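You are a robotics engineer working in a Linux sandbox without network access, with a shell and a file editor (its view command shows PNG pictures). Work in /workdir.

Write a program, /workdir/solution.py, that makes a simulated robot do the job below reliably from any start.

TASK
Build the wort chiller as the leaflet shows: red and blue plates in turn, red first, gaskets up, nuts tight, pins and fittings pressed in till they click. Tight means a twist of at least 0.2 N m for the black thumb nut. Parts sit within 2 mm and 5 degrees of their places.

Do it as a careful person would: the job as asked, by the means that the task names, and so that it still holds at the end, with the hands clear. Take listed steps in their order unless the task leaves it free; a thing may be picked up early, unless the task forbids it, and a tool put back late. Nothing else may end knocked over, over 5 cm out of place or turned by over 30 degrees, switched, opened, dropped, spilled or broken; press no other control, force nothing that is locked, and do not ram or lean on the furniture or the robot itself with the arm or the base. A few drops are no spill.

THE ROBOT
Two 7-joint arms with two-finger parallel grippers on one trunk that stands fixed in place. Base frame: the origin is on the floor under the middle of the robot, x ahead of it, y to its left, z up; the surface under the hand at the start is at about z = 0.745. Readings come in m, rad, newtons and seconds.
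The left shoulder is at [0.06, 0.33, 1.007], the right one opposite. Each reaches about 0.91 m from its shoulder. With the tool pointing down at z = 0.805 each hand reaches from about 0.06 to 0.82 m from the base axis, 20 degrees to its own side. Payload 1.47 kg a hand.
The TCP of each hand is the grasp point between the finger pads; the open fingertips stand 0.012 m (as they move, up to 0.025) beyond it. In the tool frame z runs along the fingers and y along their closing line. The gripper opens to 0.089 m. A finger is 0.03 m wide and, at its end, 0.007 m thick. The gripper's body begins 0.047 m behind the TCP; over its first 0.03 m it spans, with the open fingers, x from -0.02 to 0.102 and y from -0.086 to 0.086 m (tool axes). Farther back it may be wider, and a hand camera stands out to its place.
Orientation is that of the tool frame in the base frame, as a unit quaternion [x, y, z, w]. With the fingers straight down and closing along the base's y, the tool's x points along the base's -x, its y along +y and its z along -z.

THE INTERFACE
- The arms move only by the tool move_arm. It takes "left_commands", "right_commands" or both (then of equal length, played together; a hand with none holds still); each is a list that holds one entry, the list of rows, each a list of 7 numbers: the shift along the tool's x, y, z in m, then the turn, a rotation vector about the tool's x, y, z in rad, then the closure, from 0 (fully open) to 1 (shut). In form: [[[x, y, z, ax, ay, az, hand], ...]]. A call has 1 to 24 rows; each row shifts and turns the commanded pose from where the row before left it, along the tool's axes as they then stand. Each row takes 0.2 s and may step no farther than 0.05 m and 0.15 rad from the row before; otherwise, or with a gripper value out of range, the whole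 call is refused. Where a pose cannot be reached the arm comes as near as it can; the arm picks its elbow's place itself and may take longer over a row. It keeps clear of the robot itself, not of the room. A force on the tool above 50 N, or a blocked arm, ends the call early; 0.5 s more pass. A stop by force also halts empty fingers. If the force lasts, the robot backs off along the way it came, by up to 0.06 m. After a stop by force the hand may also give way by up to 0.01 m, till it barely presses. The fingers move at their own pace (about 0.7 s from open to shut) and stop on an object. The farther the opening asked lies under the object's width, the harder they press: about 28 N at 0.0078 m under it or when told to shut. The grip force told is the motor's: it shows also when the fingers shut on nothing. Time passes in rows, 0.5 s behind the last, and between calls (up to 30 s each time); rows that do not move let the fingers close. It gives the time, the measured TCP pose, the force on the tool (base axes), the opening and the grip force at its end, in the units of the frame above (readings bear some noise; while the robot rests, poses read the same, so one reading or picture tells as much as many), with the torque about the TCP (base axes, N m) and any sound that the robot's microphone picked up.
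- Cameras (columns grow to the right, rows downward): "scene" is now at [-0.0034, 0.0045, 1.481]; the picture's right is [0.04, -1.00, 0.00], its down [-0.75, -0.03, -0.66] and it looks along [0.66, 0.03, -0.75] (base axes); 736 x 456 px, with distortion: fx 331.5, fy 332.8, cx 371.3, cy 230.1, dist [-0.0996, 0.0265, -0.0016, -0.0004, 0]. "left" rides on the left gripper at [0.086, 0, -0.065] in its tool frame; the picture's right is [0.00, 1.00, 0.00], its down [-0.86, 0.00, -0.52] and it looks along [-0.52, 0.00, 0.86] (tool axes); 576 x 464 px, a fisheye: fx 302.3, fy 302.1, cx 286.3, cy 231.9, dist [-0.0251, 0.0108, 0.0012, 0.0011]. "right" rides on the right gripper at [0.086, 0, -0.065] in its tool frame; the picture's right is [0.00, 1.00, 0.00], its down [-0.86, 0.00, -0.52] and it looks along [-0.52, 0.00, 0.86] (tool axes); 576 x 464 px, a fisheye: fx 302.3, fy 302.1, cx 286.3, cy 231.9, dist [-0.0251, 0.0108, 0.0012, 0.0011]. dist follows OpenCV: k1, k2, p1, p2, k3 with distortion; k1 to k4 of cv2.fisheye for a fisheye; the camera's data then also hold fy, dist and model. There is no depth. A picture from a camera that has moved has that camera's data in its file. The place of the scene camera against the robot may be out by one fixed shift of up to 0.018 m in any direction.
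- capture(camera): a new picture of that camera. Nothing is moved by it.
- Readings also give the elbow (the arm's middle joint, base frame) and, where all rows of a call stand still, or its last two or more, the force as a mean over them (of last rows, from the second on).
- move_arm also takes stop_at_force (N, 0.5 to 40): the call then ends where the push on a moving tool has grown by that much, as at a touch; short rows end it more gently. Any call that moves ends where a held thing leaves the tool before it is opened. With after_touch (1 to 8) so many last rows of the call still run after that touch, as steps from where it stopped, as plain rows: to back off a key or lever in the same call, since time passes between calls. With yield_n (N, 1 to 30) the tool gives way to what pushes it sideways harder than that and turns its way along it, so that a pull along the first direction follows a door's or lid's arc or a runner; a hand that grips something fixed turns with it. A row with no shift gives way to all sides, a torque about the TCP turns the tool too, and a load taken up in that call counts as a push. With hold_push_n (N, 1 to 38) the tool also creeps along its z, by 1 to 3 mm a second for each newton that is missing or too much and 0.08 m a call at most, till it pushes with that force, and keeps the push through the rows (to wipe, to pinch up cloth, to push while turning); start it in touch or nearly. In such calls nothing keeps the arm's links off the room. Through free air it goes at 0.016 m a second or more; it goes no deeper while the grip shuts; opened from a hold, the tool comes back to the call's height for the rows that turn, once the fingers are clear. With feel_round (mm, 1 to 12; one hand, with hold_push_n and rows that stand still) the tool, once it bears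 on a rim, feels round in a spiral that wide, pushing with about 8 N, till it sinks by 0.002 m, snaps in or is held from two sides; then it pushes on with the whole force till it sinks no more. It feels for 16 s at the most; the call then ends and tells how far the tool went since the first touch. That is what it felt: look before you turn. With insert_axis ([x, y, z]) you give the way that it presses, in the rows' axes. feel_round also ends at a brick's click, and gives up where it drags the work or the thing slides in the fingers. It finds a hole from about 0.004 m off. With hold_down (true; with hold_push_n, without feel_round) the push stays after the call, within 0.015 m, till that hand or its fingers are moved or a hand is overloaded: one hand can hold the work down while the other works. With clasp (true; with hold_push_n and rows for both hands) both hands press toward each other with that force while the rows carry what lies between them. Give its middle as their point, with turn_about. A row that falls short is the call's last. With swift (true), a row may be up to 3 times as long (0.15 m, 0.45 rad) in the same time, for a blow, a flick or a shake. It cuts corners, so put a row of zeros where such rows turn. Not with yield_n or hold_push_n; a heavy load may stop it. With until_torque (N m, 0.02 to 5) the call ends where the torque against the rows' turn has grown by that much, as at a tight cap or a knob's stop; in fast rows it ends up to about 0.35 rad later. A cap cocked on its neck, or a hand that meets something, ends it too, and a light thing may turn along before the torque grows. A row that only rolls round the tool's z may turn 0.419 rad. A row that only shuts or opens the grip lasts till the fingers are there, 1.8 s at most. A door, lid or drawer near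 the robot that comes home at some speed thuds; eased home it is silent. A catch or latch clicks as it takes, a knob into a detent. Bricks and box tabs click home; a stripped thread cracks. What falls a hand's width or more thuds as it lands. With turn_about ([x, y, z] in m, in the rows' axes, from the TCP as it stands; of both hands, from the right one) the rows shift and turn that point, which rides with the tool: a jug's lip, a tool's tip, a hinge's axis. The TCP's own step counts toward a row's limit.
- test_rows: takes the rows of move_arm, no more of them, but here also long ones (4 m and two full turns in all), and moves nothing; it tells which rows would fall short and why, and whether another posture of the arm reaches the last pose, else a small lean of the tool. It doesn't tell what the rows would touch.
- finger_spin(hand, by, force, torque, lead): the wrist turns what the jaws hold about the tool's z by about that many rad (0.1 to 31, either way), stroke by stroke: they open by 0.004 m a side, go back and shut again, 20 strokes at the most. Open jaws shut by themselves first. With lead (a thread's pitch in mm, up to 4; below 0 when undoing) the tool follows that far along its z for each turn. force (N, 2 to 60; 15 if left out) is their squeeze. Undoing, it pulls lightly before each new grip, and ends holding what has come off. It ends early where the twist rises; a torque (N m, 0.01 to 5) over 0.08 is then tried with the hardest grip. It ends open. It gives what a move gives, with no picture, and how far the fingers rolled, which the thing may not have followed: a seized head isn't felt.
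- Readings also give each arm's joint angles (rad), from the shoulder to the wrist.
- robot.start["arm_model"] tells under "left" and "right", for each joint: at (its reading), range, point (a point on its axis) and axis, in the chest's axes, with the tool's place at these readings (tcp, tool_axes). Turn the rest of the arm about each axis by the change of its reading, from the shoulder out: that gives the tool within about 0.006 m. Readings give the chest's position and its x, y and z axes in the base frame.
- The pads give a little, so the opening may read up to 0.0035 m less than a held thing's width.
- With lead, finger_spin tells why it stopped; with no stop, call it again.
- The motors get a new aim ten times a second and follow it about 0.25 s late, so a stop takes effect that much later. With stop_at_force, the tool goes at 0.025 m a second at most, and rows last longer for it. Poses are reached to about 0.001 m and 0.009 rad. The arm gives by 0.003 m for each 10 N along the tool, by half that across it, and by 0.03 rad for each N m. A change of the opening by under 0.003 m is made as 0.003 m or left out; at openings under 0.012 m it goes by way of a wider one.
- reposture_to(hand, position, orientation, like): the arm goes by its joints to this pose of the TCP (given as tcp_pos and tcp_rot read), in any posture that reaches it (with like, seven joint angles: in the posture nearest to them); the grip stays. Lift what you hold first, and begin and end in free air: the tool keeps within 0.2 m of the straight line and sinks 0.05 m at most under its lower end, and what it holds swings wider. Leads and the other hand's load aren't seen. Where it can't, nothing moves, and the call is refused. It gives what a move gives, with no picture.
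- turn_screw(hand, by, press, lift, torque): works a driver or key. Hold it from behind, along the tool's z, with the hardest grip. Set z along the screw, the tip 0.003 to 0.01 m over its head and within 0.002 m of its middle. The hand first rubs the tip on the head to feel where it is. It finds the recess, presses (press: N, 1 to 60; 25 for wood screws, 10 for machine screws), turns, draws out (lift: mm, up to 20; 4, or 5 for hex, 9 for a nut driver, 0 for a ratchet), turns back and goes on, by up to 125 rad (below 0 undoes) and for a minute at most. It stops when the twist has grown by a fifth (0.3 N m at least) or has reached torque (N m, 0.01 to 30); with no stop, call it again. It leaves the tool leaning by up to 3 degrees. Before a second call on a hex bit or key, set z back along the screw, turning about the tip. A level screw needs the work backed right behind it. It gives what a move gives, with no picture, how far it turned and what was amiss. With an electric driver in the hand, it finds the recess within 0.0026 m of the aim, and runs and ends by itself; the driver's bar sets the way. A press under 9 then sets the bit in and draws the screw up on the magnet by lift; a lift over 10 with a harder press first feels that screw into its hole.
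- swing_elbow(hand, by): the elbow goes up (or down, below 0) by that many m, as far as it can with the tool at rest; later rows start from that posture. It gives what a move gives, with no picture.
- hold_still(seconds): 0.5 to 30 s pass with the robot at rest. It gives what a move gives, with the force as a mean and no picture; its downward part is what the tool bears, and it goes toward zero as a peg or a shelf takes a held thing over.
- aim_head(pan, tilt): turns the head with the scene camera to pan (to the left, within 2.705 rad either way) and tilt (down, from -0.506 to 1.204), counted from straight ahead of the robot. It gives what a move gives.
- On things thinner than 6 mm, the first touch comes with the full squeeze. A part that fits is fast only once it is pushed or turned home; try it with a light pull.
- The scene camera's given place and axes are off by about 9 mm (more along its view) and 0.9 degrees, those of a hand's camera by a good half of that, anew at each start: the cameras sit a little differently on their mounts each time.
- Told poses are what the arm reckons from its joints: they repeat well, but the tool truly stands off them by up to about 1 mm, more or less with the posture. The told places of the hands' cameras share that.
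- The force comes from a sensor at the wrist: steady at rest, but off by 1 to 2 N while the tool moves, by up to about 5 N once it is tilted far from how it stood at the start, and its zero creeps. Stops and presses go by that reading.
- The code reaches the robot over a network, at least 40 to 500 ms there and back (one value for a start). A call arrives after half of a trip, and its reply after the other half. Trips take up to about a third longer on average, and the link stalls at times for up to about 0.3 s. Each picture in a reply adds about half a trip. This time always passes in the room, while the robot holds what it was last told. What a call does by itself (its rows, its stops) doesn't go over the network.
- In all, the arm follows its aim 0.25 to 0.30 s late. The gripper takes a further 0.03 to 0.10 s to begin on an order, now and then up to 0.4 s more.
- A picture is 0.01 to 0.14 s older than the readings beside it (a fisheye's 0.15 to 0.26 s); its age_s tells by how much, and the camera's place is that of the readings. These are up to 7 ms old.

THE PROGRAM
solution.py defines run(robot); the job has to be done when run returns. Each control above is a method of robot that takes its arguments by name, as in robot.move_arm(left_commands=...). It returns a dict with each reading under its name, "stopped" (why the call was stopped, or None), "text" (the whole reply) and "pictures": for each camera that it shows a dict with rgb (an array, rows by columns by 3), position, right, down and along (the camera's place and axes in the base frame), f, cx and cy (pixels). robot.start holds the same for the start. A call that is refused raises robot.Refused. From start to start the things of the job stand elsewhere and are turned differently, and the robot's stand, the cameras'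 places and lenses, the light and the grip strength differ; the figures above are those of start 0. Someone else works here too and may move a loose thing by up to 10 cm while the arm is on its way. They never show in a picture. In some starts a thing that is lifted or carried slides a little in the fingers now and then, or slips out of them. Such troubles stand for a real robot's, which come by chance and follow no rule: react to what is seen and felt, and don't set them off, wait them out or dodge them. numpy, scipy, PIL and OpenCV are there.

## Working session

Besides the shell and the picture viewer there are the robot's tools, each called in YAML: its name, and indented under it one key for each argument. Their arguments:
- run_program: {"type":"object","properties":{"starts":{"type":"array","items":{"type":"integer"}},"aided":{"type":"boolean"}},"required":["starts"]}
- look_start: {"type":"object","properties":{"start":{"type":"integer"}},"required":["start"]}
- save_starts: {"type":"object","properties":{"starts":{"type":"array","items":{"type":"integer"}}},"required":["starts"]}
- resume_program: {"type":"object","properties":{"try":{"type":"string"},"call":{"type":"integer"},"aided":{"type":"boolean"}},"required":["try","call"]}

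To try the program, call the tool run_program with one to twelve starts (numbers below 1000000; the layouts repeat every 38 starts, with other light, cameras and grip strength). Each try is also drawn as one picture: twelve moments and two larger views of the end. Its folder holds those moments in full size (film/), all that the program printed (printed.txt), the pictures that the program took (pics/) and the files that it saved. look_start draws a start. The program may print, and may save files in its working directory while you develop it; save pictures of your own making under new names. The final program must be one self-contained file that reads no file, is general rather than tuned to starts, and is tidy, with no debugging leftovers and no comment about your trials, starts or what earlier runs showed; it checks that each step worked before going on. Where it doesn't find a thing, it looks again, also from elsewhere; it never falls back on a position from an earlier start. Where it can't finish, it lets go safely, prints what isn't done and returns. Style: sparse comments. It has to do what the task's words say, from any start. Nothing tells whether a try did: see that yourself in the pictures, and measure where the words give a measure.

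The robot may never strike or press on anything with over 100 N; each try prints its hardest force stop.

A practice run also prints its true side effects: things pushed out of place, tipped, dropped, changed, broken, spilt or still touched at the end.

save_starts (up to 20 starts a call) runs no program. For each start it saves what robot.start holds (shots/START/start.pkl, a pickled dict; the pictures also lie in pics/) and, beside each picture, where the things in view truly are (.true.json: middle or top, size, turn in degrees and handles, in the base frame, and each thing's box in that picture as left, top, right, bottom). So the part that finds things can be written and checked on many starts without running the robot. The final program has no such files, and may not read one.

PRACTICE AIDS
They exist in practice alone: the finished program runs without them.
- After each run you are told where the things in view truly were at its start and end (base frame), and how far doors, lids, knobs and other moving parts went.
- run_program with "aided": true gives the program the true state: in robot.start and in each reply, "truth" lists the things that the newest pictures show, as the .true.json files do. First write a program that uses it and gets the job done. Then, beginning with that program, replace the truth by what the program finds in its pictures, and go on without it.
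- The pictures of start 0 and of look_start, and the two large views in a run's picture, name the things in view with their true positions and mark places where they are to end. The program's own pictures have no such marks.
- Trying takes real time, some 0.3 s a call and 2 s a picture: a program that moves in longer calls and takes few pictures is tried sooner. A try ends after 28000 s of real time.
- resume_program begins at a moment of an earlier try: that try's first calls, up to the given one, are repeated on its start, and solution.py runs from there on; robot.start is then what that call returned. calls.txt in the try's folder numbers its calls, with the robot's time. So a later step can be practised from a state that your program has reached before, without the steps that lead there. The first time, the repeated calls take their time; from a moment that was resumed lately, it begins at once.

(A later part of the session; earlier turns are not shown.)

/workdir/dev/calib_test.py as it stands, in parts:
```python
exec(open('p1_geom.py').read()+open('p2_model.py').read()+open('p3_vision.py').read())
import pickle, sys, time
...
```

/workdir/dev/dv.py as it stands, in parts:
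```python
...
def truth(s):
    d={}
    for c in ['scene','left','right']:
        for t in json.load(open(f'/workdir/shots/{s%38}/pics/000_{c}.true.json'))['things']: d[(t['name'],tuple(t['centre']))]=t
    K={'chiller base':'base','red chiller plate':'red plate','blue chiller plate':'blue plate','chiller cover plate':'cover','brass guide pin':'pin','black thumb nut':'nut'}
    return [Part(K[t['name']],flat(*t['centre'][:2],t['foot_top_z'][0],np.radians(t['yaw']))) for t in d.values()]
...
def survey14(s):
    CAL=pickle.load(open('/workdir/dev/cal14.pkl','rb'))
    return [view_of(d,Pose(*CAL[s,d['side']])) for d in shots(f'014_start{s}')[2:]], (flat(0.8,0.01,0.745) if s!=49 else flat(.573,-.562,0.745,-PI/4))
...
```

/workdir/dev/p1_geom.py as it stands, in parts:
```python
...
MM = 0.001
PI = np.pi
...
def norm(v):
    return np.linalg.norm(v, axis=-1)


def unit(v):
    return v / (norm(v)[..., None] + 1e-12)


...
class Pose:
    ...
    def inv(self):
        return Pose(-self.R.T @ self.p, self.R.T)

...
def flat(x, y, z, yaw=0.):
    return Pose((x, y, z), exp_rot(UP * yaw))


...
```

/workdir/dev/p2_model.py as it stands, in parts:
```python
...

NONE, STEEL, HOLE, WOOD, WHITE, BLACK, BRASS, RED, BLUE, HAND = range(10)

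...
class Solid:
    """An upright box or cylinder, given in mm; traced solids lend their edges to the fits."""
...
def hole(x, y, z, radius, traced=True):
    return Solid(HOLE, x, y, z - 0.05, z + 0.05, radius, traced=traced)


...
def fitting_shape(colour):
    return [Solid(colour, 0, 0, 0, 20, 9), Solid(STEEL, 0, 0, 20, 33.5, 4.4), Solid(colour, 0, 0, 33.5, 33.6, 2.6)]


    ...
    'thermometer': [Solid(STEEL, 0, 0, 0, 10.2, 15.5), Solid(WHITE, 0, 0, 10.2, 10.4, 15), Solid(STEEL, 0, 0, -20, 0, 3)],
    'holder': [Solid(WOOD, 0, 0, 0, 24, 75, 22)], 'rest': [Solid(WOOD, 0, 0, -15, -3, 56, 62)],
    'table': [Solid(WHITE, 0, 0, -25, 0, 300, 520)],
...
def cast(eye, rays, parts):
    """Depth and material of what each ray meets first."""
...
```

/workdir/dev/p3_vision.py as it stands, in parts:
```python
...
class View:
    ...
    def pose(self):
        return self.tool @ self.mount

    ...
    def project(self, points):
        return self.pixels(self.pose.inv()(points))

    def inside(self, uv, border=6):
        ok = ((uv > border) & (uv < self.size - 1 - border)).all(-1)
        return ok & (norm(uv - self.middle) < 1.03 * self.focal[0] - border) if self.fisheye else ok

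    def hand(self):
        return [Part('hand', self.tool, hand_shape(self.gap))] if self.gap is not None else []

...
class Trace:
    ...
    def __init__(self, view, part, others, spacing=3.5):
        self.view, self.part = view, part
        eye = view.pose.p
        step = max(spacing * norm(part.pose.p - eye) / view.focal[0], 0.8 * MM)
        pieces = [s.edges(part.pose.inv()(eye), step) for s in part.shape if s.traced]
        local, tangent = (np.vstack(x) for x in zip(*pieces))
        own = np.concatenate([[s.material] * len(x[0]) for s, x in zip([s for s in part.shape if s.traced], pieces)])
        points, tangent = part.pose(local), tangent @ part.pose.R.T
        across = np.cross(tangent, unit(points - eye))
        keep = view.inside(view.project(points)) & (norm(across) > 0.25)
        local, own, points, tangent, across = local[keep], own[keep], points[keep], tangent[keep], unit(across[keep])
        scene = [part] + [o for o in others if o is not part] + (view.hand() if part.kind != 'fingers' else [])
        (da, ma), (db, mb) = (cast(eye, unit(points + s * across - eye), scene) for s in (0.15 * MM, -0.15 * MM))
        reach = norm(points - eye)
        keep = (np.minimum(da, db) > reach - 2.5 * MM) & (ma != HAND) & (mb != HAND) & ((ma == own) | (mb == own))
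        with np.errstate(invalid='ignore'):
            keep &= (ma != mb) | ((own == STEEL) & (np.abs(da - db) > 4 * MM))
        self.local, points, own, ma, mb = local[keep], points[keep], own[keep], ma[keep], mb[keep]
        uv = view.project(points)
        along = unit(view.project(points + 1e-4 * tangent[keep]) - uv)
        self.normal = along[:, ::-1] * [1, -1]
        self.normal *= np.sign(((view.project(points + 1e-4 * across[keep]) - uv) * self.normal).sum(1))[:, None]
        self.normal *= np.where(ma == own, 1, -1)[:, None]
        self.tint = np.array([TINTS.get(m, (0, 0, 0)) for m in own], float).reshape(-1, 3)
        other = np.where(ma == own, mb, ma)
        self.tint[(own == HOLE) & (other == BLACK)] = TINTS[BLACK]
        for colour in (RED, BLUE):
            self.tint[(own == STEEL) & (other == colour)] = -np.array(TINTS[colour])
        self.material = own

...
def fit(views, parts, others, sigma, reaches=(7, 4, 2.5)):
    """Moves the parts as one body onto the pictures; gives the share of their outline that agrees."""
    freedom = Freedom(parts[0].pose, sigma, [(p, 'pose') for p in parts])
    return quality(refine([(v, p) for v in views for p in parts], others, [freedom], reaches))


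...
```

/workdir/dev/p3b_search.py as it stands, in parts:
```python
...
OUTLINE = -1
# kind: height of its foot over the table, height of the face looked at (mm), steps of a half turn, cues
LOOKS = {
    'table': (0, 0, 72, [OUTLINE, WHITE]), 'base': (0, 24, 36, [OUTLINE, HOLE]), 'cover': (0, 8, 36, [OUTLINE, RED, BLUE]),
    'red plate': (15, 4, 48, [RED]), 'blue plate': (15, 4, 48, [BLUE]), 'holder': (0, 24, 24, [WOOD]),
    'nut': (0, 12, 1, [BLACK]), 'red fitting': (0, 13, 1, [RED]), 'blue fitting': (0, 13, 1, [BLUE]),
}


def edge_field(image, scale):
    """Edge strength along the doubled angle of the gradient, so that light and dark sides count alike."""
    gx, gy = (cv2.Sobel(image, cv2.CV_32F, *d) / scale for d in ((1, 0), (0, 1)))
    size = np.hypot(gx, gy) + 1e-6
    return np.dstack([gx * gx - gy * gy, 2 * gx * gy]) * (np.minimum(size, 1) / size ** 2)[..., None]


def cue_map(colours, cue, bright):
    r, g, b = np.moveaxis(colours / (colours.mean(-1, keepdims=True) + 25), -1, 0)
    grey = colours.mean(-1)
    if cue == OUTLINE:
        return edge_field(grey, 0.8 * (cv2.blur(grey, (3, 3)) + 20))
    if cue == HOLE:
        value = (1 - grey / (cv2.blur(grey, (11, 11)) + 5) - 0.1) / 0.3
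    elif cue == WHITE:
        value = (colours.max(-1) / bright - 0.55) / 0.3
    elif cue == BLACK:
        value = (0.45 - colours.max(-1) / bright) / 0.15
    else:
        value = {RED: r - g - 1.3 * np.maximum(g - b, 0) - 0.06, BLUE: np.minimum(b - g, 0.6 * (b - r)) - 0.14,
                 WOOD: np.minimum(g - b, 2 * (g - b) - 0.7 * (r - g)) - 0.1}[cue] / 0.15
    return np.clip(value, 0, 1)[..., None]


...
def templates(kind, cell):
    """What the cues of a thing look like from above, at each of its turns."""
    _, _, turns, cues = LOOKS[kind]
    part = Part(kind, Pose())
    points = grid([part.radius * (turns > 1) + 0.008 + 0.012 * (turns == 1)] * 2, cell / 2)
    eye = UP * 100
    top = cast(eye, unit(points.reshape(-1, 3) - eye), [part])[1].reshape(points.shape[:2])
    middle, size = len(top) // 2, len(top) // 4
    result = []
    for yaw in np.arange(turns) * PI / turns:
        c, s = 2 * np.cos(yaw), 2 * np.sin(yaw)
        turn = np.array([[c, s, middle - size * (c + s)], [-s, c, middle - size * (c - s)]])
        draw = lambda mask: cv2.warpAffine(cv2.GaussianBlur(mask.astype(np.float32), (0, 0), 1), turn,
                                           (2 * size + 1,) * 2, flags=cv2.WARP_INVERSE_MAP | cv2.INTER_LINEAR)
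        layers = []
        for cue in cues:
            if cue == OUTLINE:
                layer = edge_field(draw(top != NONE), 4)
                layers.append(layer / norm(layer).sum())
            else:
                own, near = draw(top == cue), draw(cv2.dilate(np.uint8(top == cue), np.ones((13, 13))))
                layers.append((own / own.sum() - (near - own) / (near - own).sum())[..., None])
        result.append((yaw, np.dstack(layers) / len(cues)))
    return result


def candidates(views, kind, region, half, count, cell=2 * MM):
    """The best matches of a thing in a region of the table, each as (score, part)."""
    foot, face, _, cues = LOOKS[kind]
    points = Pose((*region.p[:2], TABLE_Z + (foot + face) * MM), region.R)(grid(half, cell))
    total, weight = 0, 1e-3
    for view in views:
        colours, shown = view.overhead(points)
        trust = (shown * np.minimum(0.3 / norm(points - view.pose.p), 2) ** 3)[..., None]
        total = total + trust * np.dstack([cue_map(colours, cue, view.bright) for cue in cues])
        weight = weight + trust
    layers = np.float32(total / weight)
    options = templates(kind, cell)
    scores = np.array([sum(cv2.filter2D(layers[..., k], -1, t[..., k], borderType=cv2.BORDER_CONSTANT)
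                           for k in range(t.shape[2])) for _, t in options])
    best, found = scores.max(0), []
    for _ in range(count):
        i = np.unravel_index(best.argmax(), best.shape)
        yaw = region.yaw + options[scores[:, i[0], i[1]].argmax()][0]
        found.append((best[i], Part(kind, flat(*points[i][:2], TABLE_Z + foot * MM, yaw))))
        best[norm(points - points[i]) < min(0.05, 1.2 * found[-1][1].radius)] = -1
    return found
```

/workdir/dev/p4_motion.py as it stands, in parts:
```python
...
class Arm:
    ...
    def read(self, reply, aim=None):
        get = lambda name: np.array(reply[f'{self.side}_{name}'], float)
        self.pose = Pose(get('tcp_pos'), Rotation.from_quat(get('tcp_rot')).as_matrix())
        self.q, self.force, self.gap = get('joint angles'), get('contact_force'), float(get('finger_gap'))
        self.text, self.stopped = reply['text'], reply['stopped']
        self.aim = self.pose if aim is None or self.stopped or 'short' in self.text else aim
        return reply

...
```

View /workdir/pics/m.png

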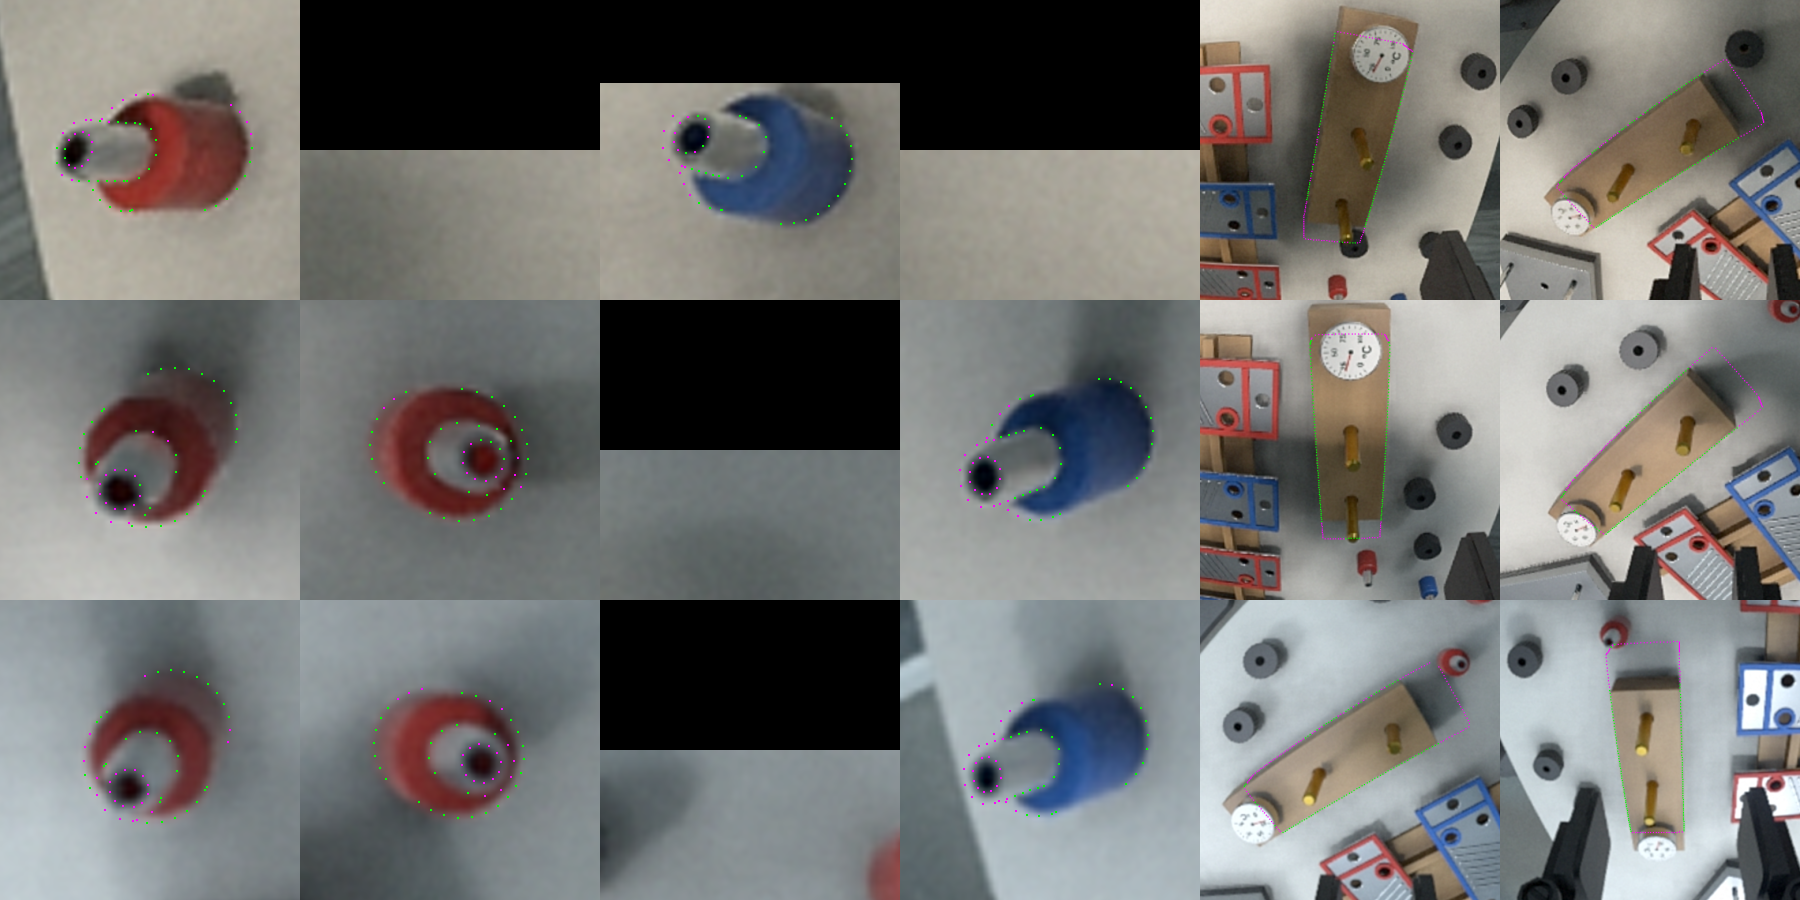

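```bash
cd /workdir/dev; python - <<'E'
s=open('p2_model.py').read()
s=s.replace("NONE, STEEL, HOLE, WOOD, WHITE, BLACK, BRASS, RED, BLUE, HAND = range(10)","NONE, STEEL, CHROME, HOLE, WOOD, WHITE, BLACK, BRASS, RED, BLUE, HAND = range(11)")
s=s.replace("Solid(STEEL, 0, 0, 20, 33.5, 4.4), Solid(colour, 0, 0, 33.5, 33.6, 2.6)]","Solid(CHROME, 0, 0, 20, 33.5, 4.4), hole(0, 0, 33.5, 2.6)]")
s=s.replace("""    'holder': [Solid(WOOD, 0, 0, 0, 24, 75, 22)],""","""    'holder': [Solid(WOOD, 0, 0, 0, 24, 75, 22), Solid(WHITE, 55, 0, 24, 24.1, 15, traced=False)],
   """)
open('p2_model.py','w').write(s)
s=open('p3_vision.py').read()
s=s.replace("for s in (0.15 * MM, -0.15 * MM))","for s in (0.1 * MM, -0.1 * MM))").replace("> reach - 2.5 * MM)","> reach - 4 * MM)")
s=s.replace("""        with np.errstate(invalid='ignore'):
""","""        keep &= (own != CHROME) | np.isin(ma, (RED, BLUE)) | np.isin(mb, (RED, BLUE))
        with np.errstate(invalid='ignore'):
""")
s=s.replace("self.tint[(own == STEEL) & (other == colour)]","self.tint[np.isin(own, (STEEL, CHROME)) & (other == colour)]")
s=s.replace("""    def hand(self):""","""    def shows(self, points, others=(), border=15):
        \"\"\"Which of the points are in the picture and not hidden.\"\"\"
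        rays = np.atleast_2d(points) - self.pose.p
        depth = cast(self.pose.p, unit(rays), self.hand() + list(others))[0]
        return self.inside(self.project(np.atleast_2d(points)), border) & (depth > norm(rays))

    def hand(self):""")
open('p3_vision.py','w').write(s)
s=open('p3b_search.py').read()
s=s.replace("# kind: height of its foot over the table, height of the face looked at (mm), steps of a half turn, cues","# kind: height of its foot over the table, height of the face looked at (mm), turns to try (degrees), cues")
i=s.index('LOOKS = {'); j=s.index('def edge_field')
s=s[:i]+'''LOOKS = {
    'table': (0, 0, np.arange(0, 180, 2.5), [OUTLINE, WHITE]),
    'base': (0, 24, range(0, 180, 4), [OUTLINE, HOLE]), 'cover': (0, 8, range(0, 180, 4), [OUTLINE, RED, BLUE]),
    'red plate': (15, 4, range(0, 180, 4), [RED]), 'blue plate': (15, 4, range(0, 180, 4), [BLUE]),
    'holder': (0, 24, range(0, 360, 6), [WOOD]), 'nut': (0, 13, [0], [BLACK]),
    'red fitting': (0, 13, [0], [RED]), 'blue fitting': (0, 13, [0], [BLUE]),
}


'''+s[j:]
s=s.replace("value = (0.45 - colours.max(-1) / bright) / 0.15","""light = colours.max(-1)
        value = (0.8 - light / (cv2.morphologyEx(light, cv2.MORPH_CLOSE, np.ones((19, 19))) + 1)) / 0.25 - 4 * np.abs(r - b)""")
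s=s.replace("part.radius * (turns > 1) + 0.008 + 0.012 * (turns == 1)","part.radius + 0.008 if len(turns) > 1 else 0.02")
s=s.replace("for yaw in np.arange(turns) * PI / turns:","for yaw in np.radians(turns):")
s=s.replace("def candidates(","""def nearest(views, part, count=3):
    centre = part.pose((0, 0, 0.01))
    return sorted((v for v in views if v.shows(centre)[0]), key=lambda v: norm(v.pose.p - centre))[:count]


def candidates(""")
open('p3b_search.py','w').write(s)
E
cat > t11.py <<'E'
from dv import *
for s in (41,49,53,55,56,58,69,71):
    V,tab=survey14(s); T=truth(s); print(s)
    for kind,n in (('holder',1),('nut',4),('red fitting',2),('blue fitting',2)):
        t0=time.time(); out=[]
        for a,p in candidates(V,kind,tab@flat(-0.1,0,0),(0.195,0.515),n+2):
            q=fit(nearest(V,p),[p],[],(4,4,.5,.1,.1,3 if len(LOOKS[kind][2])>1 else 0))
            d=min([norm((p.pose.p-t.pose.p)[:2]) for t in T if t.kind==kind]+[.999]); out.append('%.2f q%.2f '%(a,q)+('%.1f'%(d*1000) if d<.9 else '(%.2f,%.2f)'%tuple(p.pose.p[:2])))
            if kind=='holder' and len(out)==1: out.append(str(np.round([1000*p.pose.inv()(t.pose.p) for t in T if t.kind=='pin'],1).tolist()))
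        print('    ',kind,' | '.join(out),'%.1fs'%(time.time()-t0))
E
python t11.py
```

```text
41
     holder 0.46 q0.64 (0.63,0.24) | [[-54.6, -0.2, 6.9], [-0.1, 0.2, 6.9]] | 0.40 q0.40 (0.64,0.29) | 0.31 q0.14 (0.79,0.41) 0.7s
     nut 0.65 q0.99 0.2 | 0.61 q0.96 0.3 | 0.61 q0.97 0.5 | 0.57 q0.97 0.2 | 0.46 q0.03 624.3 | 0.38 q0.19 107.9 0.5s
     red fitting 0.59 q0.79 (0.63,0.35) | 0.57 q0.85 (0.60,0.39) | 0.45 q0.33 (0.79,-0.30) | 0.38 q0.37 (0.82,0.35) 0.4s
     blue fitting 0.57 q0.81 (0.66,0.43) | 0.51 q0.84 (0.54,0.41) | 0.44 q0.20 (0.79,-0.21) | 0.43 q0.38 (0.77,-0.30) 0.4s
49
     holder 0.52 q0.80 (0.60,-0.29) | [[-54.7, 0.7, 6.3], [0.9, 0.8, 6.3]] | 0.45 q0.47 (0.63,-0.26) | 0.32 q0.43 (0.56,-0.32) 0.7s
     nut 0.66 q0.95 0.8 | 0.65 q1.00 1.0 | 0.64 q0.96 1.2 | 0.60 q1.00 1.1 | 0.38 q0.33 504.4 | 0.34 q0.09 639.9 0.5s
     red fitting 0.62 q0.91 (0.72,-0.17) | 0.58 q0.73 (0.72,-0.05) | 0.50 q0.34 (0.34,-0.79) | 0.42 q0.33 (0.39,-0.71) 0.4s
     blue fitting 0.49 q0.79 (0.75,-0.09) | 0.46 q0.77 (0.69,-0.10) | 0.45 q0.28 (0.41,-0.73) | 0.37 q0.22 (0.09,-0.71) 0.4s
53
     holder 0.50 q0.77 (0.64,0.22) | [[-56.1, 0.0, 7.0], [-1.0, 0.7, 6.9]] | 0.43 q0.43 (0.63,0.27) | 0.36 q0.12 (0.75,0.41) 0.7s
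     nut 0.67 q0.94 1.7 | 0.63 q0.92 1.6 | 0.61 q0.94 1.3 | 0.59 q0.93 1.5 | 0.40 q0.20 125.7 | 0.38 q0.14 32.5 0.5s
     red fitting 0.56 q0.81 (0.60,0.39) | 0.54 q0.78 (0.55,0.45) | 0.44 q0.36 (0.79,-0.27) | 0.38 q0.42 (0.81,0.36) 0.4s
     blue fitting 0.51 q0.73 (0.60,0.44) | 0.49 q0.73 (0.56,0.38) | 0.38 q0.25 (0.78,-0.19) | 0.37 q0.22 (0.79,0.47) 0.4s
55
     holder 0.47 q0.90 (0.64,0.25) | [[-54.9, -0.6, 5.9], [0.2, -0.8, 5.9]] | 0.38 q0.49 (0.64,0.30) | 0.35 q0.39 (0.79,0.39) 0.7s
     nut 0.76 q0.95 1.3 | 0.65 q0.98 0.8 | 0.63 q1.00 1.1 | 0.60 q1.00 0.5 | 0.37 q0.08 540.3 | 0.36 q0.14 68.0 0.5s
     red fitting 0.56 q0.26 (0.82,-0.30) | 0.54 q0.41 (0.59,0.49) | 0.54 q0.86 (0.60,0.41) | 0.43 q0.25 (0.78,-0.22) 0.3s
     blue fitting 0.57 q0.82 (0.66,0.44) | 0.54 q0.38 (0.79,-0.30) | 0.51 q0.26 (0.81,-0.22) | 0.51 q0.85 (0.56,0.40) 0.3s
56
     holder 0.51 q0.89 (0.64,0.21) | [[-55.2, 0.3, 6.5], [-0.7, -0.1, 6.5]] | 0.42 q0.49 (0.64,0.26) | 0.37 q0.28 (0.77,0.40) 0.7s
     nut 0.65 q0.95 0.9 | 0.62 q0.99 0.2 | 0.61 q0.99 0.5 | 0.61 q0.99 0.7 | 0.40 q0.03 645.3 | 0.34 q0.19 114.7 0.5s
     red fitting 0.61 q0.91 (0.65,0.40) | 0.52 q0.90 (0.59,0.44) | 0.46 q0.34 (0.80,-0.32) | 0.39 q0.32 (0.78,-0.23) 0.3s
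     blue fitting 0.55 q0.83 (0.56,0.38) | 0.53 q0.86 (0.64,0.34) | 0.41 q0.25 (0.81,-0.24) | 0.35 q0.36 (0.78,-0.32) 0.4s
58
     holder 0.50 q0.76 (0.64,0.21) | [[-55.3, 0.5, 6.2], [-0.3, -0.4, 6.2]] | 0.41 q0.46 (0.64,0.26) | 0.32 q0.11 (0.73,0.41) 0.6s
     nut 0.60 q0.98 0.4 | 0.59 q0.98 0.5 | 0.57 q1.00 0.4 | 0.49 q0.94 0.6 | 0.39 q0.08 568.4 | 0.38 q0.39 580.7 0.4s
     red fitting 0.57 q0.81 (0.65,0.34) | 0.54 q0.73 (0.61,0.32) | 0.45 q0.32 (0.80,-0.29) | 0.39 q0.25 (0.79,-0.20) 0.3s
     blue fitting 0.50 q0.85 (0.55,0.41) | 0.46 q0.74 (0.64,0.48) | 0.44 q0.20 (0.82,-0.21) | 0.43 q0.33 (0.77,-0.28) 0.3s
69
     holder 0.45 q0.76 (0.63,0.24) | [[-54.1, 0.4, 6.2], [1.0, -0.1, 6.2]] | 0.36 q0.46 (0.63,0.29) | 0.31 q0.11 (0.73,0.41) 0.6s
     nut 0.64 q0.99 1.2 | 0.63 q0.92 1.1 | 0.62 q0.96 0.7 | 0.59 q0.95 0.9 | 0.43 q0.32 453.5 | 0.35 q0.10 630.5 0.4s
     red fitting 0.62 q0.78 (0.59,0.47) | 0.58 q0.79 (0.61,0.36) | 0.46 q0.43 (0.81,-0.27) | 0.41 q0.34 (0.79,-0.19) 0.3s
     blue fitting 0.51 q0.84 (0.55,0.38) | 0.50 q0.79 (0.58,0.43) | 0.46 q0.23 (0.81,-0.19) | 0.42 q0.24 (0.58,-0.47) 0.3s
71
     holder 0.50 q0.73 (0.64,0.22) | [[-54.8, -0.1, 6.5], [0.3, 0.2, 6.5]] | 0.41 q0.40 (0.64,0.27) | 0.32 q0.14 (0.79,0.41) 0.6s
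     nut 0.65 q1.00 0.6 | 0.60 q0.99 0.6 | 0.60 q0.97 0.8 | 0.52 q0.99 0.4 | 0.43 q0.22 140.6 | 0.39 q0.22 421.3 0.4s
     red fitting 0.61 q0.87 (0.62,0.36) | 0.53 q0.79 (0.54,0.47) | 0.47 q0.39 (0.81,-0.29) | 0.39 q0.26 (0.77,-0.21) 0.3s
     blue fitting 0.48 q0.85 (0.56,0.41) | 0.45 q0.80 (0.63,0.48) | 0.44 q0.25 (0.80,-0.21) | 0.41 q0.32 (0.84,0.47) 0.3s
```

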